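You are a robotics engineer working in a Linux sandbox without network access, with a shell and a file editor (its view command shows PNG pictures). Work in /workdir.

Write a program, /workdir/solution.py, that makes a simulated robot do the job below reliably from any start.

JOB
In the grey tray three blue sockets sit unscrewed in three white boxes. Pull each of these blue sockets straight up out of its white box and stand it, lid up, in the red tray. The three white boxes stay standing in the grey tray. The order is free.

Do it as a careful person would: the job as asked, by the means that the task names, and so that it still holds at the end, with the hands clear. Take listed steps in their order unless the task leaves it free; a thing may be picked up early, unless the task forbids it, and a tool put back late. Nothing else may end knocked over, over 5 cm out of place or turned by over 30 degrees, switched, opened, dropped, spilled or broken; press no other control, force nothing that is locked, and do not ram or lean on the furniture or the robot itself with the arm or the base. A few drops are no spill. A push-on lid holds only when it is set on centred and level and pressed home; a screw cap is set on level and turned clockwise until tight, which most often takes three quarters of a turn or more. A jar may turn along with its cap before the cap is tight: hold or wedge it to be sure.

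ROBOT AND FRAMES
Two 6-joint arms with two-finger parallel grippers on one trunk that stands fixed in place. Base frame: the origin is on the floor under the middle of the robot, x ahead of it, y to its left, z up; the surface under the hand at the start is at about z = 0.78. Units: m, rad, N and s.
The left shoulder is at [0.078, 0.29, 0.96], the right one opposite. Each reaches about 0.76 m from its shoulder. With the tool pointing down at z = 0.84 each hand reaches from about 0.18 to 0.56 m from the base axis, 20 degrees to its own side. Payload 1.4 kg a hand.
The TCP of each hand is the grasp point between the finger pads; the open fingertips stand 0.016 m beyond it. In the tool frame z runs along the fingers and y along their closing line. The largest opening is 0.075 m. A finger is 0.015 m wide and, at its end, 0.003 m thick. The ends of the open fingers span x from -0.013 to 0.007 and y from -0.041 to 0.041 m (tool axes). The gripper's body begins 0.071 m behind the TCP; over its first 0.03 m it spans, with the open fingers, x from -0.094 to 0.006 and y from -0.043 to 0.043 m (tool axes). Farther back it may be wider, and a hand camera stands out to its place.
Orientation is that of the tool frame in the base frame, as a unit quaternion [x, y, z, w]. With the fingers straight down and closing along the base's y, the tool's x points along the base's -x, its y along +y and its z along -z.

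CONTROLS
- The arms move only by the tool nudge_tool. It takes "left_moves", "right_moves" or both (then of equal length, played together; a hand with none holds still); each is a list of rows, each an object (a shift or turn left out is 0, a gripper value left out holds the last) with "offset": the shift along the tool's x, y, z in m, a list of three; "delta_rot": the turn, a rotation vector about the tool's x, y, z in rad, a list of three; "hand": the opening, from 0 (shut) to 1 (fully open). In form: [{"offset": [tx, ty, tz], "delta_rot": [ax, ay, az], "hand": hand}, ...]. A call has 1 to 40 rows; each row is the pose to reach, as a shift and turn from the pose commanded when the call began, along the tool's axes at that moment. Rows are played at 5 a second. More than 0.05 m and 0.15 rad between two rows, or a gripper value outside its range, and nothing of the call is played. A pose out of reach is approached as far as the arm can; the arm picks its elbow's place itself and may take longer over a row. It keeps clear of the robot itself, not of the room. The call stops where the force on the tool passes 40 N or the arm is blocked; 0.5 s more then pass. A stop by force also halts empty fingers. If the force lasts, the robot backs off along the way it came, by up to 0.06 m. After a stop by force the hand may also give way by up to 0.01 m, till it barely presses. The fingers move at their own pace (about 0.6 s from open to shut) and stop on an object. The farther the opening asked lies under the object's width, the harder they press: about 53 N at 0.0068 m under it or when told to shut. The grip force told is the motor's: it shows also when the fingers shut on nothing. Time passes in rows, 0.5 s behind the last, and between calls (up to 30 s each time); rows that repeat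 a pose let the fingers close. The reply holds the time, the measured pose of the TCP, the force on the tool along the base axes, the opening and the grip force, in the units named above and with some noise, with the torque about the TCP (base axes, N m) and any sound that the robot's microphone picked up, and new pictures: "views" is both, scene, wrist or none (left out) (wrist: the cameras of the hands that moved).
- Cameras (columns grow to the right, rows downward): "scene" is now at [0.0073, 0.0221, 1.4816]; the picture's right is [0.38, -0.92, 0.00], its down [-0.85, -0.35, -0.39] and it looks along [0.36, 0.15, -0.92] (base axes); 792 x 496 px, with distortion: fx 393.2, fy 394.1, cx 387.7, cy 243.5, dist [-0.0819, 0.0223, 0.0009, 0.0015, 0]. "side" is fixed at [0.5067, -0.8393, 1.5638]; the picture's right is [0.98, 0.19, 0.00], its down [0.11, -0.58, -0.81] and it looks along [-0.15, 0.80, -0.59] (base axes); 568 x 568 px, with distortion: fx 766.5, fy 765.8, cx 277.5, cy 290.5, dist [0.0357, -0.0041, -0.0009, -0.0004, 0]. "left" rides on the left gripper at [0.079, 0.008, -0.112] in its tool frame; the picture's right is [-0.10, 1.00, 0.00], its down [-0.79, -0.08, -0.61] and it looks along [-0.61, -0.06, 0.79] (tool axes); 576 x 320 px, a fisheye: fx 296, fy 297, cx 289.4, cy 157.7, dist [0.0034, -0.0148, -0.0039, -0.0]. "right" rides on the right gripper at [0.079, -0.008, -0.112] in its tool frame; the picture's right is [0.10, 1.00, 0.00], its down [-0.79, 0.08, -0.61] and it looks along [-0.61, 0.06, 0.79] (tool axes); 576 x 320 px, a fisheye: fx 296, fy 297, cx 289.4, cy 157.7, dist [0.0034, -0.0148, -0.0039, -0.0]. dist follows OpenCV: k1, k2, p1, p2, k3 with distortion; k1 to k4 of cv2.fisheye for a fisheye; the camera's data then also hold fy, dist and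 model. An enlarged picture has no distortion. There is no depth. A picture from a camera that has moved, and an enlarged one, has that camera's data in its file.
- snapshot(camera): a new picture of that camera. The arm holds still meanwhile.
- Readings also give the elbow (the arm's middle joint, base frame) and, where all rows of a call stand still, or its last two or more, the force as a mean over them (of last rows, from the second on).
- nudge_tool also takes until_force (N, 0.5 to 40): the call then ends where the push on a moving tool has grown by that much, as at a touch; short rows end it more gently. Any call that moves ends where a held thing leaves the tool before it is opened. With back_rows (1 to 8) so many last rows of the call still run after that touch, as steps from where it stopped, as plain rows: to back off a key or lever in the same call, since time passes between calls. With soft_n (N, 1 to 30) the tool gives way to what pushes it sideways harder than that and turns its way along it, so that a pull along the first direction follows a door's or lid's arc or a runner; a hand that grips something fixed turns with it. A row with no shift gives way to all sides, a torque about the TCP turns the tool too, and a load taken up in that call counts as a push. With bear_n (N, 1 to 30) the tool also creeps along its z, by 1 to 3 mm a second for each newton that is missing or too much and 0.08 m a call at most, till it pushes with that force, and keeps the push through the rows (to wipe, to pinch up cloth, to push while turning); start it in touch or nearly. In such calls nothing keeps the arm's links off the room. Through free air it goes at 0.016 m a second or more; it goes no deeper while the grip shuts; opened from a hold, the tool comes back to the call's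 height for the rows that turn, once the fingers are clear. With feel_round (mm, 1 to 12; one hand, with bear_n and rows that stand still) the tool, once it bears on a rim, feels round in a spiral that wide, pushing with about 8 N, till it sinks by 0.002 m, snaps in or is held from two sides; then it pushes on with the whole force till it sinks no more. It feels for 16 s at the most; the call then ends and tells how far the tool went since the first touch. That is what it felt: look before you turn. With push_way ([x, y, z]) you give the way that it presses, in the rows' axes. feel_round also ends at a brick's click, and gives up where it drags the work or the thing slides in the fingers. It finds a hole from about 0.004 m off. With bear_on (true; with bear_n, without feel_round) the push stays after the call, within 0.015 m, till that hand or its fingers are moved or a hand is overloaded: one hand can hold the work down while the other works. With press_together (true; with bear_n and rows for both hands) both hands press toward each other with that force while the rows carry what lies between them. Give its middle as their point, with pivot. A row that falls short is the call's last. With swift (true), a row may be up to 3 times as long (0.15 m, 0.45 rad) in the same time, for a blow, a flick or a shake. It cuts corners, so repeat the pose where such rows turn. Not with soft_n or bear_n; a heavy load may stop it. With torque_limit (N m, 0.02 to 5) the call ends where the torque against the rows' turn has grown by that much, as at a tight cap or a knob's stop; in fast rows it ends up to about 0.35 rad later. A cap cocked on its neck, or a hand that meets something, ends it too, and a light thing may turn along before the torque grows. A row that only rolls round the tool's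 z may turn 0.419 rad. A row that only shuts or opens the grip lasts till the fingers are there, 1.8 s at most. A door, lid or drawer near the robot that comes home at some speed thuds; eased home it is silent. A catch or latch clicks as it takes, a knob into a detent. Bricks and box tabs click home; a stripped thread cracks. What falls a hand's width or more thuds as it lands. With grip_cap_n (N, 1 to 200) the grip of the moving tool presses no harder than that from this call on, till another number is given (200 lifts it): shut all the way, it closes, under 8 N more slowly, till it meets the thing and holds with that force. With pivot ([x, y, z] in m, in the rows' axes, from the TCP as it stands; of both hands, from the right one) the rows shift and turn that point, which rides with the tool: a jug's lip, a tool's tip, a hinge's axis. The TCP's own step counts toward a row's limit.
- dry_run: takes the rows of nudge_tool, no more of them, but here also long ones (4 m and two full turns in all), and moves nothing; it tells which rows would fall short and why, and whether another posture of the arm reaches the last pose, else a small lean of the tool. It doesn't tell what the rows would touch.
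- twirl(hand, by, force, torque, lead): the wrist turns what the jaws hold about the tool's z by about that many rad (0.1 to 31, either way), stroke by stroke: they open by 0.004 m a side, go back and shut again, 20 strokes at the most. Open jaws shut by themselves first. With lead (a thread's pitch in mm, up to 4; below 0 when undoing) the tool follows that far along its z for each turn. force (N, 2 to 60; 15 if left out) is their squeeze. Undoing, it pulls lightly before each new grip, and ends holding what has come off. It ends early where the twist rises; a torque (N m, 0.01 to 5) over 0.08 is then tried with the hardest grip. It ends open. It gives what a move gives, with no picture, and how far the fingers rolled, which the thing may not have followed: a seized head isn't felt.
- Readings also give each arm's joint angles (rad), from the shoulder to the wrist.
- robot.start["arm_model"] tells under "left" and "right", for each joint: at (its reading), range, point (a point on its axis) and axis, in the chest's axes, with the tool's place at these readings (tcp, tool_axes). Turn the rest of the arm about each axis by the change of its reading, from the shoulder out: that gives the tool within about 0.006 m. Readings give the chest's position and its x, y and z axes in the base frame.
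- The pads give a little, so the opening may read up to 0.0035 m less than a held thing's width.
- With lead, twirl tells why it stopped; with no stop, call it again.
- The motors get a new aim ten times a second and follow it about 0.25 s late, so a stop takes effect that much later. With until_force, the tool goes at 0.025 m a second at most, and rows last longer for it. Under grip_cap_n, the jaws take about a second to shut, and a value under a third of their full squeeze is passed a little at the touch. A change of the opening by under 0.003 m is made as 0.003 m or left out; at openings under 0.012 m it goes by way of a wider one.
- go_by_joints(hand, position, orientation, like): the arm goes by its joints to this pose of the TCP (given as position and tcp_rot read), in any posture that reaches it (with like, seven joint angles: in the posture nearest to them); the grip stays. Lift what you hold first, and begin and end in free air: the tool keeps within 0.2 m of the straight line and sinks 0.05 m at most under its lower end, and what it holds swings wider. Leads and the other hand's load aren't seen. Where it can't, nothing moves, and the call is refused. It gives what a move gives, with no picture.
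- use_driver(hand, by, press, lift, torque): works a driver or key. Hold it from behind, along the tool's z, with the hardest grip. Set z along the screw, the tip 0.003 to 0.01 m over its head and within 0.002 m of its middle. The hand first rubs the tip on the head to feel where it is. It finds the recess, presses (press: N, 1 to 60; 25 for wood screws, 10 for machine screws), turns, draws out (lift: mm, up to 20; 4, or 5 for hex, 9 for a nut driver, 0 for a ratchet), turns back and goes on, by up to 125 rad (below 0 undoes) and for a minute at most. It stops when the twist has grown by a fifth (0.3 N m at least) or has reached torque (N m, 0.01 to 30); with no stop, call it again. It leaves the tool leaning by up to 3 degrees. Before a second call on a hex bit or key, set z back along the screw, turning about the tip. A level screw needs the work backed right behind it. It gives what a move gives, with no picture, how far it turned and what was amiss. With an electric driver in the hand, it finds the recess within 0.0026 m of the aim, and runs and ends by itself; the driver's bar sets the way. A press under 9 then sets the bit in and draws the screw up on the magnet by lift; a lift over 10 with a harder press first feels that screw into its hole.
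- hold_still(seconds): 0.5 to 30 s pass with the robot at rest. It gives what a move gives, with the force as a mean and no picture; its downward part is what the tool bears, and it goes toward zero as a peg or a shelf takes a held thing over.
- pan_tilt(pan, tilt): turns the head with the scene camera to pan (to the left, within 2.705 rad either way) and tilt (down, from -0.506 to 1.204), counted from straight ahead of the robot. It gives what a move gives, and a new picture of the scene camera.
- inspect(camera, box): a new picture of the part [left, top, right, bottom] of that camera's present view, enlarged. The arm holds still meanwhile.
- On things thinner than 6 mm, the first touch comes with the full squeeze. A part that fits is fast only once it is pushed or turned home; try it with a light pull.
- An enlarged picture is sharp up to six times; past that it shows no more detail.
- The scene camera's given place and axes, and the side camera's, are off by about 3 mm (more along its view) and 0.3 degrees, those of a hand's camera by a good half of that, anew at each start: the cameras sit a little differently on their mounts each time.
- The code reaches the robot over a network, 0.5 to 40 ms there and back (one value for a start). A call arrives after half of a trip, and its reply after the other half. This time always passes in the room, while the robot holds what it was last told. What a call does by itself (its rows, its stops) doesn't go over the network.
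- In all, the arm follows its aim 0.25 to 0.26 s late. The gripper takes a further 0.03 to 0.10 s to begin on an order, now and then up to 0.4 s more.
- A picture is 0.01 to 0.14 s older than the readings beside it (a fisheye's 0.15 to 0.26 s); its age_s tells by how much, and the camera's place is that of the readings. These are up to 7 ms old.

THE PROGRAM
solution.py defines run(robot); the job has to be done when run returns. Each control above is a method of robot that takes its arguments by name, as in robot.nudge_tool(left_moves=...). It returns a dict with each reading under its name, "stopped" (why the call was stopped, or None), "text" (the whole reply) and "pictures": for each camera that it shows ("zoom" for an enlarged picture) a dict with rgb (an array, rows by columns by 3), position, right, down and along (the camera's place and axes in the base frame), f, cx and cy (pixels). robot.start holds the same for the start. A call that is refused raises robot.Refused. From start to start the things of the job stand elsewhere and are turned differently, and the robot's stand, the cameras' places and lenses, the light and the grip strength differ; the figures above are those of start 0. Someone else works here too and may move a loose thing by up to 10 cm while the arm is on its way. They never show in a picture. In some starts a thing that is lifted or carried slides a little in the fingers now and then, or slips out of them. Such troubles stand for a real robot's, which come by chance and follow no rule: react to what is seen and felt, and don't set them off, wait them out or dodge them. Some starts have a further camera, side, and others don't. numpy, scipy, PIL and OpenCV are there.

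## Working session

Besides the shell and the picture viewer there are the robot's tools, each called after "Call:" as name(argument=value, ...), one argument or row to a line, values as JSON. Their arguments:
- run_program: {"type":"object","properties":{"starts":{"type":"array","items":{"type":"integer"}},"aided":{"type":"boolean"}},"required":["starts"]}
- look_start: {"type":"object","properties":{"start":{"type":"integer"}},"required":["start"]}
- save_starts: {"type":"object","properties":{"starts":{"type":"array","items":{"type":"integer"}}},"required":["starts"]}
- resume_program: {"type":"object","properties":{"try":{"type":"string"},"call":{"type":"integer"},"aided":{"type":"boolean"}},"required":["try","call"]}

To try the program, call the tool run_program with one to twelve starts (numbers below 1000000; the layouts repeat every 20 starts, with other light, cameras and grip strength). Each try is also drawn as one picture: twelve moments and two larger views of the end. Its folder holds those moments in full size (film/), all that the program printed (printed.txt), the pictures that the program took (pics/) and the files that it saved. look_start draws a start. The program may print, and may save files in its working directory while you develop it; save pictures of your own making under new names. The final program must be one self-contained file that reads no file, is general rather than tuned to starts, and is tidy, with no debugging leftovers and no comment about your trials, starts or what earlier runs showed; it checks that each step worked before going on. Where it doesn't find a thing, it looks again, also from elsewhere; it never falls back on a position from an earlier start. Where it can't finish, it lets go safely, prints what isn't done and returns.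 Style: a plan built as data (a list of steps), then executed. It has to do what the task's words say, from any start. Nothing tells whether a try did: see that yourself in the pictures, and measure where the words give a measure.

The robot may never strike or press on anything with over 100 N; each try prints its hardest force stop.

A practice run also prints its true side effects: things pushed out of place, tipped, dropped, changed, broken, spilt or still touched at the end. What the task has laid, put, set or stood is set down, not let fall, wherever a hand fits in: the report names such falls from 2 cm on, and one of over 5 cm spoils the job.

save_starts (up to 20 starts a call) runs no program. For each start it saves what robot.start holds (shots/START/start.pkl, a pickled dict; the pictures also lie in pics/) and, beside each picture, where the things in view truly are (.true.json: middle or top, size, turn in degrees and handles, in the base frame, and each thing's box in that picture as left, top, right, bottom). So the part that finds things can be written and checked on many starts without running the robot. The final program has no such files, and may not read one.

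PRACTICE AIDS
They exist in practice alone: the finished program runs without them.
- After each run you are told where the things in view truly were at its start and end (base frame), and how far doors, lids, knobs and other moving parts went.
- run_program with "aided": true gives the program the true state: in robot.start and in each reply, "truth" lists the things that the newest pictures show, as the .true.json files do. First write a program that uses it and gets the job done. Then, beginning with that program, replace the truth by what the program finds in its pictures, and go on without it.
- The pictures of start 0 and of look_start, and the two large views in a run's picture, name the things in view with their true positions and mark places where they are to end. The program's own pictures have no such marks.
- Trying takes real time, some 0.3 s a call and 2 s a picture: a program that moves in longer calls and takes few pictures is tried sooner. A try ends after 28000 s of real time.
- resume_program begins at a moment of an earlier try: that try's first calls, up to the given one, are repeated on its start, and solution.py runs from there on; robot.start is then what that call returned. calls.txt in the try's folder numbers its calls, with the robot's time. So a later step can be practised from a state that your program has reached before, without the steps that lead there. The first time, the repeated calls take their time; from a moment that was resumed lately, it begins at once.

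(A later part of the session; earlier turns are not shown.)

```bash
cd /workdir && wc -l src/*.py && cat src/a_geo.py
```

```text
  368 src/a_geo.py
  254 src/b_arm.py
  370 src/c_job.py
    9 src/ed.py
   56 src/hook.py
   24 src/x1.py
 1081 total
"""Pull three blue sockets out of their boxes and stand them in the red tray.

The head camera surveys the table and a list of steps is built from what it shows.
The hand cameras guide every grip and every set-down: the outlines of socket and tray
are fitted to the pictures, which also tells how far the joints' readings are off.
A step that does not check out ends the plan; the table is then surveyed anew.
"""
import itertools
from dataclasses import dataclass

import cv2
import numpy as np
from scipy.ndimage import map_coordinates
from scipy.optimize import least_squares, minimize
from scipy.spatial.transform import Rotation

MM = 0.001
DEG = np.pi / 180
SOCKETS = 3

# Heights. A socket's origin is the middle of its flange's underside, with x toward the
# hinge. The red tray's origin is the middle of its rim, with x along its length.
TABLE_Z = 0.78
FOOT = 24 * MM
LID_TOP = 13 * MM
BOXED_Z = TABLE_Z + 45 * MM
STANDING_Z = TABLE_Z + 3 * MM + FOOT
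RIM_Z = TABLE_Z + 30 * MM


class Trouble(Exception):
    """A step did not do what it was meant to."""


# ---------------------------------------------------------------- geometry

def pose(position=(0, 0, 0), turn=(0, 0, 0)):
    """A 4 x 4 pose from a position and a rotation vector."""
    result = np.eye(4)
    result[:3, :3] = cv2.Rodrigues(np.array(turn, float))[0]
    result[:3, 3] = position
    return result


def frame(position, axes):
    """A 4 x 4 pose from a position and its x, y and z axes."""
    result = pose(position)
    result[:3, :3] = Rotation.from_matrix(np.transpose(axes)).as_matrix()
    return result


def upright(position, yaw):
    return pose(position, (0, 0, yaw))


def inverse(place):
    return np.linalg.inv(place)


def apply(place, points):
    return np.asarray(points) @ place[:3, :3].T + place[:3, 3]


def gap(start, end):
    """The shift and the turn, in base axes, that lead from one pose to another."""
    turn = Rotation.from_matrix(end[:3, :3] @ start[:3, :3].T).as_rotvec()
    return np.r_[end[:3, 3] - start[:3, 3], turn]


def moved(place, change):
    """The pose after a shift and a turn about its own origin, in base axes."""
    result = pose(place[:3, 3] + change[:3], change[3:])
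    result[:3, :3] = result[:3, :3] @ place[:3, :3]
    return result


def raised(place, height):
    return pose((0, 0, height)) @ place


def yaw_of(place):
    return np.arctan2(place[1, 0], place[0, 0])


def lean_of(place):
    return np.arccos(np.clip(place[2, 2], -1, 1))


def apart(first, second):
    """The level distance between two poses."""
    return np.linalg.norm(first[:2, 3] - second[:2, 3])


def wrap(angle, period=2 * np.pi):
    return (angle + period / 2) % period - period / 2


def unit(vectors):
    return vectors / np.maximum(np.linalg.norm(vectors, axis=-1, keepdims=True), 1e-12)


# ---------------------------------------------------------------- shapes

def slab(half_x, half_y, radius, heights, middle=(0, 0), steps=6):
    """The corner points, in m, of a rounded rectangle (given in mm) at some heights."""
    points = []
    for quarter, signs in enumerate([(1, 1), (-1, 1), (-1, -1), (1, -1)]):
        hub = np.add(middle, np.multiply(signs, (half_x - radius, half_y - radius)))
        for angle in (quarter + np.linspace(0, 1, steps)) * np.pi / 2:
            x, y = hub + radius * np.array([np.cos(angle), np.sin(angle)])
            points += [(x, y, z) for z in heights]
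    return np.unique(np.round(points, 3), axis=0) * MM


def disc(radius, heights):
    return slab(radius, radius, radius, heights, steps=13)


def blueness(rgb):
    strength = rgb[..., 2] - (rgb[..., 0] + rgb[..., 1]) / 2
    return strength, strength > 0.17 * rgb[..., 2] + 3


def redness(rgb):
    red, green, blue = np.moveaxis(rgb, -1, 0)
    strength = red - np.maximum(green, blue)
    return strength, (strength > 0.27 * red + 4) & (green < blue + 0.14 * red)


@dataclass
class Shape:
    """A thing of one colour, as a union of convex parts."""
    colour: object
    parts: list


SOCKET = Shape(blueness, [
    slab(25, 25, 5, (0, 3.3)),                                          # flange
    np.vstack([disc(21.7, (3.5, 12.8)), disc(22.05, (11.5,))]),         # lid
    slab(4.3, 7.4, 1, (9.2, 11.7), (-22.4, 0), 3),                      # tab
    slab(4.1, 7.4, 1, (8.8, 13.3), (22.1, 0), 3),                       # hinge
    slab(3.3, 1.1, 1, (2, 12.2), (23.1, 10.15), 3),                     # hinge cheeks
    slab(3.3, 1.1, 1, (2, 12.2), (23.1, -10.15), 3),
])
TRAY = Shape(redness, [np.vstack([slab(80.5, 55.6, 12.7, (0,)), slab(79.5, 54.5, 12, (-30.5,))])])


# ---------------------------------------------------------------- pictures

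def white_balance(picture):
    """The gains that make the bright, nearly grey parts of a wide picture grey."""
    pixels = picture["rgb"].reshape(-1, 3) + 1.0
    top = pixels.max(axis=1)
    pale = pixels[(top >= np.median(top)) & (top < 250) & (pixels.min(axis=1) > 0.7 * top)]
    return 1 / np.median(pale / pale.mean(axis=1, keepdims=True), axis=0) if len(pale) else 1


class View:
    """A picture with its lens and the pose of its camera."""

    def __init__(self, picture, gains=1, place=None):
        self.gains = gains
        self.rgb = (picture["rgb"] * gains).astype(np.float32)
        self.size = np.array(self.rgb.shape[1::-1])
        self.focal = picture["f"]
        self.matrix = np.array([[self.focal, 0, picture["cx"]],
                                [0, picture.get("fy", self.focal), picture["cy"]], [0, 0, 1]])
        self.fisheye = picture.get("model") == "fisheye"
        self.dist = np.array(picture.get("dist", np.zeros(5)), float)
        if place is None:
            place = frame(picture["position"], [picture[axis] for axis in ("right", "down", "along")])
        self.place = place
        self.known_edges = {}

    @property
    def eye(self):
        return self.place[:3, 3]

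    def pixels(self, points):
        local = apply(inverse(self.place), np.reshape(points, (-1, 1, 3)))
        local[..., 2] = np.maximum(local[..., 2], MM)
        lens = cv2.fisheye if self.fisheye else cv2
        return lens.projectPoints(local, np.zeros(3), np.zeros(3), self.matrix, self.dist)[0][:, 0]

    def rays(self, pixels):
        lens = cv2.fisheye if self.fisheye else cv2
        flat = lens.undistortPoints(np.array(pixels, float).reshape(-1, 1, 2), self.matrix, self.dist)
        return unit(np.c_[flat[:, 0], np.ones(len(flat))]) @ self.place[:3, :3].T

    def at_height(self, rays, z):
        """Where rays from the camera meet a level plane."""
        return self.eye + rays * (z - self.eye[2]) / np.minimum(rays[..., 2:], -1e-6)

    def shows(self, point, margin):
        pixel = self.pixels(point)[0]
        return bool(np.all(pixel > margin) and np.all(pixel < self.size - margin))

    def box_round(self, point, half):
        middle = np.clip(self.pixels(point)[0], half, self.size - half)
        return [int(value) for value in np.r_[middle - half, middle + half]]

    def sample(self, image, pixels):
        return map_coordinates(image, [pixels[..., 1], pixels[..., 0]], order=1, mode="nearest")

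    def mask(self, colour):
        return colour(cv2.blur(self.rgb, (3, 3)))[1].astype(np.uint8)

    def cover(self, shape, place):
        """The mask of the pixels that a shape takes up."""
        mask = np.zeros(self.rgb.shape[:2], np.uint8)
        for part in shape.parts:
            corners = np.clip(self.pixels(apply(place, part)), -1e4, 1e4).round().astype(np.int32)
            cv2.fillConvexPoly(mask, cv2.convexHull(corners), 1)
        return mask

    def edges(self, colour):
        """Rays to the borders of the patches of a colour, and the borders' outward normals."""
        if colour not in self.known_edges:
            self.known_edges[colour] = self._trace(colour)
        return self.known_edges[colour]

    def _trace(self, colour):
        strength = colour(self.rgb)[0]
        points, normals = [np.zeros((0, 2))], [np.zeros((0, 2))]
        for contour in cv2.findContours(self.mask(colour), cv2.RETR_EXTERNAL, cv2.CHAIN_APPROX_NONE)[0]:
            if len(contour) > 30:
                line = contour[:, 0].astype(float)
                along = unit(np.roll(line, -3, axis=0) - np.roll(line, 3, axis=0))
                points.append(line[::2])
                normals.append(np.c_[-along[:, 1], along[:, 0]][::2])
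        points, normals = np.vstack(points), np.vstack(normals)
        steps = np.arange(-4, 4.01, 0.25)
        profile = self.sample(strength, points[:, None] + normals[:, None] * steps[:, None])
        inner, outer = profile[:, :4].mean(axis=1), profile[:, -4:].mean(axis=1)
        share = np.clip((profile - outer[:, None]) / np.maximum(inner - outer, 1)[:, None], 0, 1)
        points = points + normals * (steps[0] + 0.25 * (share.sum(axis=1) - 0.5))[:, None]
        clear = (inner - outer > 12) & np.all((points > 5) & (points < self.size - 6), axis=1)
        if not clear.any():
            return np.zeros((0, 3)), np.zeros((0, 3))
        rays = self.rays(points[clear])
        return rays, unit(self.rays(points[clear] + normals[clear]) - rays)


@dataclass
class Fit:
    """A fitted pose and the share of its outline that the picture bears out."""
    place: np.ndarray
    support: float


def outline_distance(shape, place, eye, rays):
    """For each ray: its angle outside the outline, the outline's normal and point there.

    The length of the whole outline, as an angle, comes last.
    """
    ahead = unit(place[:3, 3] - eye)
    across = unit(np.cross(ahead, (0.1, 1.0, 0.3)))
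    basis = np.c_[across, np.cross(ahead, across)]

    def hull(points):
        flat = points @ basis / np.maximum(points @ ahead, MM)[:, None]
        return points[cv2.convexHull((1e3 * flat).astype(np.float32), returnPoints=False)[:, 0]]

    nearest = np.full(len(rays), np.inf)
    normals, starts, ends = (np.zeros_like(rays) for _ in range(3))
    rings = [hull(apply(place, part) - eye) for part in shape.parts]
    for ring in rings:
        following = np.roll(ring, -1, axis=0)
        planes = unit(np.cross(following, ring))
        angles = rays @ planes.T
        side, outside = angles.argmax(axis=1), angles.max(axis=1)
        closer = outside < nearest
        nearest[closer] = outside[closer]
        side = side[closer]
        normals[closer], starts[closer], ends[closer] = planes[side], ring[side], following[side]
    offset, run = np.cross(starts, rays), np.cross(ends - starts, rays)
    share = np.clip(-(offset * run).sum(axis=1) / ((run * run).sum(axis=1) + 1e-15), 0, 1)
    whole = unit(hull(np.vstack(rings)))
    length = np.linalg.norm(whole - np.roll(whole, 1, axis=0), axis=1).sum()
    return nearest, normals, starts + share[:, None] * (ends - starts), length


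def fit_outline(shape, view, guess, doubt, reach, others=()):
    """Fit a shape to the colour's borders.

    doubt is the guess's uncertainty (three shifts, three turns); borders count at first
    if they lie within about reach (m) of the guessed outline. Borders that belong to
    others of its kind, at known poses, are left out.
    """
    rays, outward = view.edges(shape.colour)
    offset = guess[:3, 3] - view.eye
    distance = np.linalg.norm(offset)
    radius = np.linalg.norm(np.vstack(shape.parts), axis=1).max() + 3 * reach
    near = rays @ unit(offset) > np.sqrt(max(1 - (radius / distance) ** 2, 0))
    for other in others:
        near &= outline_distance(shape, other, view.eye, rays)[0] * distance > 2 * MM
    rays, outward = rays[near], outward[near]
    if len(rays) < 12:
        return Fit(guess, 0.0)
    stiffness = 1 / np.square(doubt)
    place = guess
    widest = max(reach * view.focal / distance, 1.5)
    for width in np.r_[np.geomspace(widest, 1.0, 16), np.ones(4)]:
        angles, normals, points, length = outline_distance(shape, place, view.eye, rays)
        misses = angles * view.focal
        facing = (normals * outward).sum(axis=1) > 0.7
        weights = facing / (1 + (misses / width) ** 2) ** 2 / width ** 2
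        pull = normals * view.focal / np.linalg.norm(points, axis=1, keepdims=True)
        slopes = np.c_[pull, np.cross(points + view.eye - place[:3, 3], pull)]
        change = np.linalg.solve((slopes.T * weights) @ slopes + np.diag(stiffness),
                                 slopes.T @ (weights * misses) - stiffness * gap(guess, place))
        place = moved(place, change)
    return Fit(place, 2.2 * (facing * np.exp(-misses ** 2 / 2)).sum() / (length * view.focal))


def best_fit(shape, view, guesses, doubt, reach, others=()):
    return max((fit_outline(shape, view, guess, doubt, reach, others) for guess in guesses),
               key=lambda fit: fit.support)


def doubt_of(level, height, lean, yaw):
    """An uncertainty for fit_outline, from mm and degrees."""
    return np.array([level * MM, level * MM, height * MM, lean * DEG, lean * DEG, yaw * DEG])


def settled(view, place, z):
    """The upright pose at a known height that looks most like a fitted one."""
    return upright(view.at_height(unit(place[:3, 3] - view.eye), z), yaw_of(place))


def locate_tray(view):
    """The best fit of the red tray to the large red patches of a picture."""
    count, labels, stats, _ = cv2.connectedComponentsWithStats(view.mask(redness))
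    guesses = []
    for label in range(1, count):
        rows, columns = np.nonzero(labels == label)
        if stats[label, cv2.CC_STAT_AREA] < 150:
            continue
        points = view.at_height(view.rays(np.c_[columns, rows]), RIM_Z - 0.012)
        middle, sides, angle = cv2.minAreaRect(points[:, :2].astype(np.float32))
        if 0.05 < min(sides) and max(sides) < 0.25:
            guesses += [upright((*middle, RIM_Z), (angle + turn) * DEG) for turn in (0, 90)]
    if not guesses:
        return Fit(np.eye(4), 0.0)
    return best_fit(TRAY, view, guesses, doubt_of(40, 10, 1, 20), 25 * MM)


def blue_spots(view, z):
    """The middles of the socket-sized parts of the blue patches, on a level plane."""
    depth = cv2.distanceTransform(view.mask(blueness), cv2.DIST_L2, 5)
    spots = []
    while depth.max() > 2:
        _, thickness, _, pixel = cv2.minMaxLoc(cv2.GaussianBlur(depth, (5, 5), 0))
        point = view.at_height(view.rays(pixel)[0], z)
        scale = view.focal / np.linalg.norm(point - view.eye)
        if thickness > 5 * MM * scale:
            spots.append(point)
        cv2.circle(depth, pixel, int(max(38 * MM * scale, 2 * thickness, 4)), 0, -1)
    return spots


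def locate_upright(view, spot):
    """The best fit of an upright socket, turned any way, to the blue patch at a spot."""
    middle = spot - (0, 0, LID_TOP / 2)
    doubt = doubt_of(20, 12, 1.5, 20)
    first = best_fit(SOCKET, view, [upright(middle, yaw * DEG) for yaw in (0, 30, 60)], doubt, 6 * MM)
    return best_fit(SOCKET, view, [first.place @ upright((0, 0, 0), quarter * np.pi / 2)
                                   for quarter in range(4)], doubt, 2 * MM)
```

```bash
cd /workdir && cat src/b_arm.py
```

```text
# ---------------------------------------------------------------- arms

FULL_OPENING = 75 * MM
TIP = np.array([5.5, 0, 16]) * MM               # the fingertips' rear corner, in the tool frame
TIP_SPREAD = 37.9 * MM                          # its distance from the middle when fully open
JOINTS = [0, 1, 3, 4, 5, 6]                     # of the seven readings, those that move
PLAY = np.array([2.7, 0, 0, 0, 1, 0]) / 1000    # rad by which a link trails its motor
USUAL_LAG = np.array([6, 13, 6, 6, 7, 7]) / 1000    # rad by which a link trails its command
SCATTER = np.array([1.2, 3, 3.5, 3.5, 2, 2]) / 1000     # rad by which a small move misses
FINE = doubt_of(1, 1, 0.8, 0.8)
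ROUGH = doubt_of(4, 3, 2, 2)


def tool_pose(position, yaw, tilt):
    """The fingers down, tilted forward by tilt in the direction yaw."""
    return upright(position, yaw) @ pose(turn=(0, np.pi - tilt, 0))


def find_fingertip(view, sign, slant):
    """Where an open fingertip appears in the plane of its end, and how clearly.

    The view is placed in the tool frame; sign picks the finger.
    """
    steps = np.linspace(0.5, 8, 12)
    outline = np.vstack([np.c_[-steps, 0 * steps], np.c_[-steps, 3 + slant * steps],
                         [(0, 0.5), (0.4, 1.5), (0.5, 2), (0.3, 2.5)] * 2])
    outward = np.vstack([[(0, -1)] * 12, [unit(np.array([slant, 1]))] * 12, [(1, 0)] * 8])
    corner = np.array([TIP[0], TIP_SPREAD]) / MM
    grid = np.stack(np.meshgrid(*[np.arange(-6, 6.01, 0.15)] * 2), axis=-1).reshape(-1, 1, 2) + corner
    brightness = np.log(cv2.GaussianBlur(view.rgb[..., 1], (3, 3), 0) + 10)

    def along(line):
        flat = (grid + line).reshape(-1, 2) * (MM, sign * MM)
        pixels = view.pixels(np.c_[flat, np.full(len(flat), TIP[2])])
        return view.sample(brightness, pixels).reshape(len(grid), -1)

    contrast = np.tanh(along(outline + 0.35 * outward) - along(outline - 0.35 * outward)).mean(axis=1)
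    best = contrast.argmax()
    return np.r_[grid[best, 0] * (MM, sign * MM), TIP[2]], contrast[best]


class Arm:
    """One arm, moved in joint space with its joints' offsets and friction taken out."""

    def __init__(self, robot, side):
        self.robot, self.side = robot, side
        self.sign = 1 if side == "left" else -1
        start = robot.start
        model = start["arm_model"][side]
        chest = frame(start["chest position"], start["chest axes"])
        self.zero = np.array(model["at"])[JOINTS]
        self.limits = np.array(model["range"])[JOINTS]
        self.hubs = apply(chest, np.array(model["point"])[JOINTS])
        self.axes = unit(np.array(model["axis"])[JOINTS]) @ chest[:3, :3].T
        self.zero_tool = chest @ frame(model["tcp"], model["tool_axes"])
        self.offsets = np.zeros(6)
        self.sightings = []
        self.friction = np.c_[np.zeros(6), USUAL_LAG]   # per joint: steady bias, lag
        self.friction_doubt = np.array([np.diag([0.003, 0.2 * lag]) ** 2 for lag in USUAL_LAG])
        self.angles = np.array(start[f"{side}_joint angles"])[JOINTS]
        self.read(start)
        self.command = self.angles.copy()
        self.lens = start["pictures"][side]
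        self.gains = white_balance(self.lens)
        self.mount = inverse(self.place) @ View(self.lens).place
        self.calibrated = False
        self.parked_at = None

    # kinematics

    def chain(self, angles):
        """The tool's pose and its Jacobian."""
        link, hubs, axes = np.eye(4), [], []
        for hub, axis, angle in zip(self.hubs, self.axes, angles - self.zero):
            hubs.append(apply(link, hub))
            axes.append(link[:3, :3] @ axis)
            joint = pose(turn=axis * angle)
            joint[:3, 3] = hub - joint[:3, :3] @ hub
            link = link @ joint
        tool = link @ self.zero_tool
        return tool, np.c_[np.cross(axes, tool[:3, 3] - np.array(hubs)), axes].T

    def forward(self, angles):
        return self.chain(angles)[0]

    def solve(self, goal, seed):
        """The readings at which the tool truly has a pose, or None."""
        angles = seed + self.offsets
        for _ in range(25):
            tool, jacobian = self.chain(angles)
            miss = gap(tool, goal)
            if np.abs(miss).max() < 1e-5:
                return angles - self.offsets
            step = np.linalg.solve(jacobian.T @ jacobian + 1e-6 * np.eye(6), jacobian.T @ miss)
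            angles = np.clip(angles + step / max(1, np.abs(step).max() / 0.5), *self.limits.T)
        return None

    def slack(self, angles):
        """How far the joints are from their limits and the elbow from being stretched."""
        if angles is None:
            return -1.0
        return min((angles - self.limits[:, 0]).min(), (self.limits[:, 1] - angles).min(),
                   angles[2] - 0.3)

    @property
    def place(self):
        return self.forward(self.angles + self.offsets)

    @property
    def holding(self):
        return self.opening > 8 * MM and self.grip_force > 5

    # motion

    def read(self, reply):
        motors = np.array(reply[f"{self.side}_joint angles"])[JOINTS]
        self.angles = np.clip(self.angles, motors - PLAY, motors + PLAY)
        self.opening = reply[f"{self.side}_opening"]
        self.grip_force = reply[f"{self.side}_grip_force"]

    def moves(self, commands, **more):
        """Joint commands as the rows of tool poses that the robot takes."""
        start = inverse(self.forward(self.command))
        changes = [gap(np.eye(4), start @ self.forward(command)).tolist() for command in commands]
        return {f"{self.side}_moves": [dict(more, offset=change[:3], delta_rot=change[3:])
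                                       for change in changes]}

    def clears_body(self, goal):
        """Whether the robot lets the arm take a pose that its joints allow."""
        reply = self.robot.dry_run(**self.moves([self.solve(goal, self.zero)]))
        return not any("fall short" in key for key in reply)

    def send(self, commands, **more):
        reply = self.robot.nudge_tool(**self.moves(commands, **more))
        self.read(reply)
        self.command, self.parked_at = commands[-1], None
        if reply["stopped"] or any("out of reach" in key for key in reply):
            self.command = self.angles + self.friction[:, 0]
            self.friction_doubt[:, 0, 0] += USUAL_LAG ** 2
            raise Trouble(f"the {self.side} arm stopped short: {reply['stopped'] or 'out of reach'}")

    def follow(self, path):
        """Follow joint readings, with each command ahead of its joint by the joint's lag."""
        path = np.vstack([self.angles, path])
        moves = np.diff(path, axis=0)
        pace = np.abs(moves).max(axis=1, keepdims=True) + 1e-9
        ways = np.clip(moves / pace * pace.sum() / 0.0015, -1, 1)
        bias, lag = self.friction.T
        commands = path[1:] + bias + lag * ways
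        self.send([path[0] + bias + 0.8 * lag * ways[0], *commands, commands[-1]])
        self.learn_friction(ways[-1], np.abs(path[-1] - path[0]).max())

    def learn_friction(self, ways, travel):
        """Update each joint's bias and lag from where it came to rest (a Kalman step)."""
        for joint, way in enumerate(ways):
            doubt = self.friction_doubt[joint]
            doubt += np.diag([0.03, 0.015]) ** 2 * USUAL_LAG[joint] ** 2 * (1 + 30 * travel)
            if abs(way) == 1:
                sense = np.array([1, way])
                surprise = self.command[joint] - self.angles[joint] - sense @ self.friction[joint]
                gain = doubt @ sense / (sense @ doubt @ sense + SCATTER[joint] ** 2)
                self.friction[joint] += gain * surprise
                doubt -= np.outer(gain, sense @ doubt)
        self.friction[:, 1] = np.clip(self.friction[:, 1], 0.5 * USUAL_LAG, 2 * USUAL_LAG)

    def glide(self, goal, pace=0.025):
        """Move the tool in a straight line, by at most about pace (m) a row."""
        start = self.place
        change = gap(start, goal)
        length = max(np.linalg.norm(change[:3]) / pace, np.linalg.norm(change[3:]) / 0.09)
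        count = min(int(1.25 * length) + 2, 38)
        times = np.arange(1, count + 1) / count
        path = [self.angles]
        for share in (times + times ** 2 * (3 - 2 * times)) / 2:
            path.append(self.solve(moved(start, share * change), path[-1]))
            if self.slack(path[-1]) < 0.04:
                raise Trouble(f"the {self.side} arm cannot reach that far")
        self.follow(path[1:])

    def trim(self, goal, tolerance=FINE, tries=6):
        """Close in on a nearby pose. Only those joints move that gain more than they scatter."""
        for _ in range(tries):
            tool, jacobian = self.chain(self.angles + self.offsets)
            miss, effect = gap(tool, goal) / tolerance, jacobian / tolerance[:, None]
            if np.abs(miss).max() < 1:
                return
            scatter = (0.6 * SCATTER) ** 2 * (effect ** 2).sum(axis=0)
            options = []
            for chosen in itertools.product((0, 1), repeat=6):
                step = np.linalg.lstsq(effect * chosen, miss, rcond=None)[0] * chosen
                options.append((np.sum((effect @ step - miss) ** 2) + scatter @ chosen, step))
            step = min(options[1:], key=lambda option: option[0])[1]
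            self.follow([self.angles + step])

    def go(self, goal, pace=0.025, tolerance=FINE):
        self.glide(goal, pace)
        self.trim(goal, tolerance)

    def set_fingers(self, opening):
        self.send([self.angles + self.friction[:, 0]] * 3, hand=min(opening / FULL_OPENING, 1))

    def park(self, side_y):
        """Take the hand up and aside, out of the head camera's way."""
        if self.parked_at != side_y:
            self.glide(tool_pose((0.27, self.sign * side_y, TABLE_Z + 0.2), 0, 0), 0.03)
            self.parked_at = side_y

    # the hand camera

    def view_of(self, picture):
        return View(picture, self.gains, self.place @ self.mount)

    def snapshot(self):
        return self.view_of(self.robot.snapshot(camera=self.side)["pictures"][self.side])

    def zoom(self, point, radius):
        """An enlarged picture of the things within radius of a point."""
        view = self.view_of(self.lens)
        half = np.clip(view.focal * radius / np.linalg.norm(point - view.eye), 50, view.size[1] // 2)
        reply = self.robot.inspect(camera=self.side, box=view.box_round(point, half))
        return self.view_of(reply["pictures"]["zoom"])

    def calibrate(self):
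        """Correct the camera's place on the hand by where it shows the open fingertips."""
        view = self.zoom(apply(self.place, TIP), 50 * MM)
        view.place = self.mount
        across, shifts = [], []
        for sign in (-1, 1):
            seen, contrast = find_fingertip(view, sign, 0.77 if sign == self.sign else 0.95)
            if contrast < 0.35:
                return
            ray = unit(seen - view.eye)
            across.append(np.eye(3) - np.outer(ray, ray))
            shifts.append(across[-1] @ (TIP + (0, sign * TIP_SPREAD, 0) - seen))
        self.mount = pose(np.linalg.solve(sum(across), sum(shifts))) @ self.mount
        self.calibrated = True

    def anchor(self, seen, known):
        """Learn the joints' offsets from a thing whose pose the survey gave.

        Returns where the thing is seen with the new offsets.
        """
        in_tool = inverse(self.place) @ seen
        self.sightings = [(self.angles, in_tool, known)] + self.sightings[:3]

        def misfit(offsets):
            return np.concatenate([offsets / 0.1] + [
                gap(truth, self.forward(angles + offsets) @ thing) / doubt_of(5, 1.5, 0.3, 1) / (1 + age)
                for age, (angles, thing, truth) in enumerate(self.sightings)])

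        self.offsets = least_squares(misfit, self.offsets, loss="soft_l1", x_scale=0.01).x
        return self.place @ in_tool
```

```bash
cd /workdir && cat src/c_job.py; cat src/hook.py; cat build.sh
```

```text
# ---------------------------------------------------------------- choosing grips and places

PAD = np.array([1, 0, 11]) * MM     # the point between the pads that lies on the lid's axis
TIP_HEIGHT = 5.7 * MM               # fingertips over the flange's underside: clear of the box
LID_WIDTH = 43 * MM
CLEARANCE = 10 * MM                 # under a carried socket
CORNERS = np.array([(20, 20), (20, -20), (-20, 20), (-20, -20)])


def grip_on(yaw, tilt):
    """The tool's pose, in a socket's frame, with the pads on the sides of the lid."""
    turned = tool_pose((0, 0, 0), yaw, tilt)
    pad, tip = apply(turned, [PAD, TIP])
    return tool_pose((-pad[0], -pad[1], TIP_HEIGHT - tip[2]), yaw, tilt)


def drawn_back(tool, height):
    """The tool's pose after going back along the fingers until it is so much higher."""
    return tool @ pose((0, 0, height / tool[2, 2]))


def aligned(place, like, period):
    """A symmetric thing's pose, turned by whole periods to be nearest to another."""
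    turn = yaw_of(inverse(place) @ like)
    return place @ upright((0, 0, 0), turn - wrap(turn, period))


def outside_by(points, half_x, half_y, radius):
    """The signed distance of points from a rounded rectangle."""
    over = np.abs(points) - (half_x - radius, half_y - radius)
    return np.linalg.norm(np.maximum(over, 0), axis=-1) + np.minimum(over.max(axis=-1), 0) - radius


def flange_gaps(places):
    """The gaps (mm) from the flanges' corners to the tray's wall and to the other sockets.

    Each place is x, y (mm) and yaw in the tray's frame.
    """
    turns = [np.array([[np.cos(yaw), np.sin(yaw)], [-np.sin(yaw), np.cos(yaw)]]) for yaw in places[:, 2]]
    corners = [CORNERS @ turn + place[:2] for place, turn in zip(places, turns)]
    gaps = [[-outside_by(points, 76.6, 51.6, 9.6) - 5] for points in corners]
    for first, second in itertools.permutations(range(len(places)), 2):
        local = (corners[first] - places[second, :2]) @ turns[second].T
        between = np.min([outside_by(local, *size) for size in ((25, 25, 5), (26.7, 11, 1), (11, 26.7, 1))],
                         axis=0) - 5
        gaps[first].append(between)
        gaps[second].append(between)
    return [np.concatenate(group) for group in gaps]


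def arrangements(standing):
    """Ways to fit the missing sockets between those in the tray: (least gap, their poses).

    Three only fit with room to spare as two in the corners of one long side and one,
    turned, in the middle of the other; that pattern is adapted to what stands there.
    """
    fixed = np.array([[*place[:2, 3] / MM, yaw_of(place)] for place in standing]).reshape(-1, 3)
    scale = np.array([1, 1, 0.04])

    def gaps(free):
        return np.concatenate(flange_gaps(np.vstack([fixed, free.reshape(-1, 3) * scale]))[len(fixed):])

    found = []
    for side, turn in itertools.product((1, -1), (35, 55)):
        pattern = np.array([(-48.5, 23.3 * side, 0), (48.5, 23.3 * side, 0), (0, -16 * side, turn * DEG)])
        for seed in itertools.combinations(pattern / scale, SOCKETS - len(fixed)):
            if all(np.linalg.norm(new[:2] - old[:2]) > 30 for new in seed for old in fixed):
                best = minimize(lambda free: np.logaddexp.reduce(-gaps(free) / 0.4), np.ravel(seed),
                                method="SLSQP", options={"maxiter": 30}).x
                found.append((gaps(best).min() * MM,
                              [upright((x * MM, y * MM, STANDING_Z - RIM_Z), yaw)
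                               for x, y, yaw in best.reshape(-1, 3) * scale]))
    return found


def next_slots(tray, standing):
    """The roomiest poses, in the tray's frame, for the next socket: far corners first."""
    found = arrangements([inverse(tray) @ place for place in standing])
    roomiest = max((room for room, _ in found), default=-1)
    if roomiest < 0:
        return []
    slots = [slot for room, places in found if room > roomiest - 0.4 * MM for slot in places]
    slots = [slot for slot in slots if abs(slot[0, 3]) > 30 * MM] or slots
    farthest = max((tray @ slot)[0, 3] for slot in slots)
    return [slot for slot in slots if (tray @ slot)[0, 3] > farthest - 2 * MM]


def slack_of(arm, goals):
    """The least slack of the arm's joints over some tool poses."""
    angles, least = arm.zero, np.inf
    for goal in goals:
        angles = arm.solve(goal, angles)
        if angles is None:
            return -1.0
        least = min(least, arm.slack(angles))
    return least


def slot_options(arm, held, tray, slots):
    """The slots, by quarter turns, that a socket held so can reach: (cost, slot, tool pose)."""
    options = []
    for slot, quarter in itertools.product(slots, range(4)):
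        slot = slot @ upright((0, 0, 0), quarter * np.pi / 2)
        tool = tray @ slot @ inverse(held)
        heading = np.arctan2(-tool[0, 1], tool[1, 1])
        if abs(heading) < 80 * DEG:
            slack = slack_of(arm, [tool, raised(tool, 0.06)])
            if slack > 0.2:
                options.append((abs(heading + arm.sign * 20 * DEG) / 4 - min(slack, 0.6), slot, tool))
    return sorted(options, key=lambda option: option[0])


@dataclass
class Job:
    """One socket's way into the tray. The steps fill it in as they go."""
    socket: np.ndarray
    arm: Arm = None
    grip: np.ndarray = None     # the tool in the socket's frame
    held: np.ndarray = None     # the socket in the tool's frame
    tray: np.ndarray = None
    slot: np.ndarray = None     # the socket's place in the tray's frame


def choose_grip(arms, socket, others, tray, slots):
    """The arm and the grip with the least tilt that reach both the socket and a slot."""
    options = []
    for arm, flip, yaw in itertools.product(arms, (0, 180), (0, 15, -15, 30, -30)):
        if abs(wrap(yaw_of(socket) + (flip + yaw) * DEG + arm.sign * 20 * DEG)) > 85 * DEG:
            continue
        for tilt in range(16, 50, 2):
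            grip = grip_on((flip + yaw) * DEG, tilt * DEG)
            tool = socket @ grip
            if slack_of(arm, [tool, drawn_back(tool, 0.045), raised(tool, 0.055)]) > 0.25:
                fingers = apply(tool, [(0, sign * 42 * MM, 0) for sign in (1, -1)])
                crowded = any(np.linalg.norm(fingers - other[:3, 3], axis=1).min() < 42 * MM
                              for other in others)
                options += [(cost / 3 + (tilt + 0.4 * abs(yaw)) * DEG + crowded, arm, grip, end)
                            for cost, _, end in slot_options(arm, inverse(grip), tray, slots)]
                break
    for _, arm, grip, end in sorted(options, key=lambda option: option[0]):
        if arm.clears_body(end):
            return arm, grip
    raise Trouble("no arm reaches both this socket and the red tray")


# ---------------------------------------------------------------- the work

# Head pan, head tilt and how far aside the hands wait, for the first and for further looks.
VIEWPOINTS = [(0.0, 1.0, 0.33), (0.25, 0.9, 0.42), (-0.25, 1.1, 0.42)]


class Work:
    """What is known about the table, and the steps that a plan is made of."""

    def __init__(self, robot):
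        self.robot = robot
        self.arms = [Arm(robot, side) for side in ("left", "right")]
        self.tray = None
        self.waiting, self.standing, self.boxes = [], [], []

    # looking

    def head_zoom(self, wide, point, radius):
        half = min(wide.focal * radius / np.linalg.norm(point - wide.eye), wide.size[1] // 2)
        reply = self.robot.inspect(camera="scene", box=wide.box_round(point, half))
        return View(reply["pictures"]["zoom"], wide.gains)

    def find_tray(self, wide):
        """Find the red tray with the head camera; returns the enlarged view of it."""
        rough = locate_tray(wide)
        if rough.support < 0.3:
            return None
        view = self.head_zoom(wide, rough.place[:3, 3], 0.14)
        fine = fit_outline(TRAY, view, rough.place, doubt_of(10, 10, 1, 5), 5 * MM)
        if fine.support < 0.35:
            return None
        tray = settled(view, fine.place, RIM_Z)
        self.tray = tray if self.tray is None else aligned(tray, self.tray, np.pi)
        return view

    def find_sockets(self, wide, views):
        """Sort the upright sockets within the arms' range into waiting and standing ones."""
        def in_range(view):
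            return [spot for spot in blue_spots(view, BOXED_Z) if 0.15 < spot[0] < 0.75 and abs(spot[1]) < 0.4]

        spots = in_range(wide)
        for spot in spots:
            if not any(view.shows(spot, 70) for view in views):
                group = [other for other in spots if np.linalg.norm(other - spot) < 0.17
                         and not any(view.shows(other, 70) for view in views)]
                views.append(self.head_zoom(wide, np.mean(group, axis=0), 0.17))
        self.waiting, self.standing = [], []
        for view in views:
            for spot in in_range(view):
                if not view.shows(spot, 60):
                    continue
                fit = locate_upright(view, spot)
                place = settled(view, fit.place, STANDING_Z)
                inside = outside_by((inverse(self.tray) @ place)[:2, 3], 0.07, 0.045, 0) < 0
                if not inside:
                    place = settled(view, fit.place, BOXED_Z)
                if fit.support > 0.55 and all(apart(place, other) > 0.03 for other in self.waiting + self.standing):
                    (self.standing if inside else self.waiting).append(place)

    def survey(self):
        """Look over the table, from elsewhere too if the tray or a socket is missing."""
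        for pan, tilt, side_y in VIEWPOINTS:
            for arm in self.arms:
                arm.park(side_y)
                if not arm.calibrated and arm.opening > FULL_OPENING - MM:
                    arm.calibrate()
            picture = self.robot.pan_tilt(pan=pan, tilt=tilt)["pictures"]["scene"]
            wide = View(picture, white_balance(picture))
            view = self.find_tray(wide)
            if view:
                self.find_sockets(wide, [view])
                if len(self.waiting) + len(self.standing) >= SOCKETS:
                    return

    def see_socket(self, arm, guess, doubt, reach, others=()):
        """Fit a socket in an enlarged picture of the hand camera.

        It is taken to be as guessed unless another pose fits clearly better.
        """
        view = arm.zoom(guess[:3, 3], 45 * MM + reach)
        guesses = [guess, guess @ upright((0, 0, 0), np.pi)]
        fit = best_fit(SOCKET, view, guesses, doubt, reach, others)
        close = best_fit(SOCKET, view, guesses, doubt_of(0.2, 0.2, 0.1, 0.1), 0, others)
        if close.support > 0.93 * fit.support:
            fit = close
        if fit.support < 0.3:
            raise Trouble("the hand camera does not show the socket where it should be")
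        return aligned(fit.place, guess, np.pi)

    def neighbours(self, job):
        """The sockets in the red tray, where the hand camera has the tray."""
        return [] if job.tray is None else [job.tray @ inverse(self.tray) @ place for place in self.standing]

    def see_held(self, job):
        """Check that the socket is still in the fingers, and how it sits there."""
        arm = job.arm
        if not arm.holding:
            raise Trouble("the socket has left the fingers")
        seen = self.see_socket(arm, arm.place @ job.held, doubt_of(5, 5, 10, 10), 5 * MM, self.neighbours(job))
        job.held = inverse(arm.place) @ seen

    def see_tray(self, job, doubt, reach):
        fit = fit_outline(TRAY, job.arm.snapshot(), job.tray, doubt, reach)
        if fit.support < 0.12:
            raise Trouble("the hand camera does not show the red tray where it should be")
        return fit.place

    # steps

    def approach(self, job):
        """Choose hand and grip, go over the socket and find it with the hand camera."""
        job.socket = min(self.waiting, key=lambda place: apart(place, job.socket))
        others = [place for place in self.waiting if place is not job.socket]
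        arm, job.grip = choose_grip(self.arms, job.socket, others, self.tray,
                                    next_slots(self.tray, self.standing))
        job.arm = arm
        arm.glide(drawn_back(job.socket @ job.grip, 0.045))
        view = arm.snapshot()
        spots = [upright(spot - (0, 0, LID_TOP / 2), yaw_of(job.socket))
                 for spot in blue_spots(view, job.socket[2, 3] + LID_TOP / 2)]
        spots = [spot for spot in spots if apart(spot, job.socket) < 0.05]
        if not spots:
            raise Trouble("the socket is no longer where the survey showed it")
        rough = best_fit(SOCKET, view, spots, doubt_of(20, 20, 5, 10), 8 * MM)
        seen = self.see_socket(arm, rough.place, doubt_of(10, 10, 5, 10), 4 * MM)
        job.socket = arm.anchor(seen, job.socket)

    def grip(self, job):
        """Bring the open fingers beside the lid, check them there and shut them."""
        arm = job.arm
        arm.go(drawn_back(job.socket @ job.grip, 0.03), 0.015, ROUGH)
        arm.glide(raised(job.socket @ job.grip, 2 * MM), 0.008)
        for _ in range(3):
            job.socket = self.see_socket(arm, job.socket, doubt_of(5, 5, 3, 5), 5 * MM)
            goal = job.socket @ job.grip
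            miss = np.abs(gap(arm.place, goal)[:3]).max()
            arm.trim(goal, doubt_of(1.3, 1, 1, 1.5))
            if miss < 4 * MM:
                break
        job.held = inverse(arm.place) @ job.socket
        arm.set_fingers(0)
        if abs(arm.opening - LID_WIDTH) > 2 * MM:
            raise Trouble("the fingers did not close on the lid")

    def pull(self, job):
        """Pull the socket straight up until its foot is clear of the box."""
        job.arm.go(raised(job.arm.place, BOXED_Z + FOOT + CLEARANCE - job.socket[2, 3]), 0.005, ROUGH)
        self.see_held(job)

    def carry(self, job):
        """Carry the socket over the red tray and find the tray with the hand camera."""
        arm = job.arm
        job.tray = self.tray
        options = slot_options(arm, job.held, job.tray, next_slots(job.tray, self.standing))
        job.slot = next(slot for _, slot, tool in options if arm.clears_body(tool))
        here = arm.place @ job.held
        there = job.tray @ job.slot
        there[:3, 3] = job.tray[0, 3] - 0.01, job.tray[1, 3], here[2, 3]
        arm.go(there @ inverse(job.held), 0.02, ROUGH)
        seen = self.see_tray(job, doubt_of(15, 5, 1.5, 5), 15 * MM)
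        job.tray = arm.anchor(seen, self.tray)
        self.see_held(job)

    def stand(self, job):
        """Lower the socket into its slot, checking tray and socket on the way down."""
        arm = job.arm

        def goal(height):
            return job.tray @ raised(job.slot, height) @ inverse(job.held)

        arm.go(goal((arm.place @ job.held)[2, 3] - STANDING_Z), 0.015, ROUGH)
        arm.go(goal(LID_TOP + 5 * MM), 0.008, ROUGH)
        job.tray = self.see_tray(job, doubt_of(2, 1.5, 0.3, 0.7), 4 * MM)
        self.see_held(job)
        arm.go(goal(7 * MM), 0.004, doubt_of(1.2, 2.5, 1, 1))
        job.tray = self.see_tray(job, doubt_of(1.5, 1, 0.2, 0.5), 3 * MM)
        arm.trim(goal(7 * MM), doubt_of(1, 2.5, 1, 0.8))
        arm.go(goal(1 * MM), 0.003, doubt_of(1.2, 1.5, 1, 1))

    def release(self, job):
        """Open a little, rise clear of the lids and open fully."""
        arm = job.arm
        before = arm.place @ job.held
        arm.set_fingers(LID_WIDTH + 11 * MM)
        seen = self.see_socket(arm, before, doubt_of(3, 3, 2, 3), 3 * MM, self.neighbours(job))
        job.miss = gap(job.tray @ job.slot, seen)
        arm.glide(raised(arm.place, 0.045), 0.008)
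        arm.set_fingers(FULL_OPENING)

    def confirm(self, job):
        """Check from above that one more socket stands in the red tray."""
        before = len(self.standing)
        self.survey()
        if len(self.standing) <= before:
            raise Trouble("the socket does not stand in the red tray")

    def back_off(self):
        for arm in self.arms:
            if arm.parked_at is None:
                arm.set_fingers(FULL_OPENING)
                arm.glide(drawn_back(arm.place, 0.05), 0.01)


def make_plan(work):
    """The steps for the sockets that are still waiting, nearest socket first."""
    steps = (work.approach, work.grip, work.pull, work.carry, work.stand, work.release, work.confirm)
    jobs = [Job(socket) for socket in sorted(work.waiting, key=lambda place: place[0, 3])]
    return [(step, job) for job in jobs[:SOCKETS - len(work.standing)] for step in steps]


def run(robot):
    work = Work(robot)
    work.survey()
    for _ in range(3):
        try:
            for step, job in make_plan(work):
                step(job)
            break
        except Trouble as trouble:
            print(f"Starting over: {trouble}.")
            work.back_off()
            work.survey()
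    print(f"{len(work.standing)} of {SOCKETS} sockets stand in the red tray.")


# ======== development hooks
import pickle, time as _t, sys, traceback
_TR=[]; _CALLS=[]
def _p(*a): _TR.append(' '.join(str(x) for x in a))
def _g(d): return np.r_[d[:3]*1000,d[3:]/DEG].round(1).tolist()
class _Rec:
    def __init__(s,r): s.r=r; s.start=r.start; s.Refused=r.Refused
    def __getattr__(s,n):
        def f(**k):
            try: o=getattr(s.r,n)(**k)
            except s.Refused as e: _p('REFUSED',n,e); _CALLS.append((n,k,str(e))); raise
            _CALLS.append((n,k,o))
            pass
            ex={a:b for a,b in o.items() if not a.startswith(('left_','right_','chest','head')) and a not in('time','text','pictures','truth','stopped','arm_model','taken') and 'joints allow' not in a and 'times; it' not in a}
            if ex or o.get('stopped'): _p('   !!',len(_CALLS),n,o.get('stopped'),ex)
            return o
        return f
def _wrap(cls,name,after=None,before=None):
    o=getattr(cls,name)
    def f(s,*a,**k):
        n=len(_CALLS)
        if before: before(s,*a)
        r=o(s,*a,**k)
        if after: after(s,r,len(_CALLS)-n,*a)
        return r
    f.__name__=name
    setattr(cls,name,f)
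_wrap(Arm,'glide',lambda s,r,n,g,*a:_p('  glide',len(_CALLS),s.side[0],_g(gap(s.place,g))))
_wrap(Arm,'trim',lambda s,r,n,g,*a:n and _p('  trim x',n,_g(gap(s.place,g))))
_wrap(Arm,'set_fingers',lambda s,r,n,o:_p('  fingers',round(o,3),s.opening,s.grip_force,'fr',(s.friction.T*1000).round(0).tolist()))
_wrap(Arm,'calibrate',lambda s,r,n:_p('  calibrate',s.side,s.calibrated,(s.mount[:3,3]*1000).round(1)))
_wrap(Arm,'anchor',lambda s,r,n,seen,known:_p('  anchor',_g(gap(known,seen)),'->',_g(gap(known,r)),(s.offsets*1000).round(0)))
_SUP=[0]
_fo=fit_outline
def fit_outline(*a):
    r=_fo(*a); _SUP.append(round(r.support,2)); return r
_wrap(Work,'see_socket',lambda s,r,n,arm,g,*a:_p('  see_socket',len(_CALLS),_SUP[-4:],_g(gap(g,r)),'tip',(apply(inverse(r)@arm.place,TIP)*1000).round(1)))
_wrap(Work,'see_tray',lambda s,r,n,job,*a:_p('  see_tray',len(_CALLS),_SUP[-1],_g(gap(job.tray,r))))
def _xy(P): return [round(P[0,3]*1000,1),round(P[1,3]*1000,1),round(yaw_of(P)/DEG,1)]
_wrap(Work,'survey',lambda s,r,n:_p('survey tray',s.tray is not None and _xy(s.tray),'waiting',[_xy(p) for p in s.waiting],'standing',[_xy(inverse(s.tray)@p) for p in s.standing]))
for _n in('approach','grip','pull','carry','stand','release','confirm'):
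    _wrap(Work,_n,before=lambda s,job,_n=_n:_p(_n.upper(),'call',len(_CALLS),(job.arm.side,'tilt',round(180-lean_of(job.grip)/DEG),'yaw',round(yaw_of(job.grip)/DEG)) if _n=='grip' else _xy(job.slot) if _n=='stand' else ''))
_wrap(Work,'release',lambda s,r,n,job:_p('  MISS',_g(job.miss)))
_run=run
_print=print
def print(*a): _p('PRINT',*a); _print(*a)
def run(robot):
    t=_t.process_time()
    try: _run(_Rec(robot))
    except Exception: _p(traceback.format_exc()); _print(traceback.format_exc()[-600:])
    finally:
        _p('calls',len(_CALLS),'cpu',round(_t.process_time()-t),'time',[c[2].get('time') for c in _CALLS if isinstance(c[2],dict) and 'time' in c[2]][-1:])
        open('trace.txt','w').write('\n'.join(_TR).replace('np.float64','').replace('(','').replace(')','').replace(',','')+'\n')
        pickle.dump((robot.start,_CALLS),open('log.pkl','wb'))
#!/bin/bash
cd /workdir
cat src/a_geo.py src/b_arm.py src/c_job.py > clean.py
if [ "$1" = final ]; then cp clean.py solution.py; else cat clean.py src/hook.py $1 > solution.py; fi
python -m py_compile solution.py && wc -l solution.py
```

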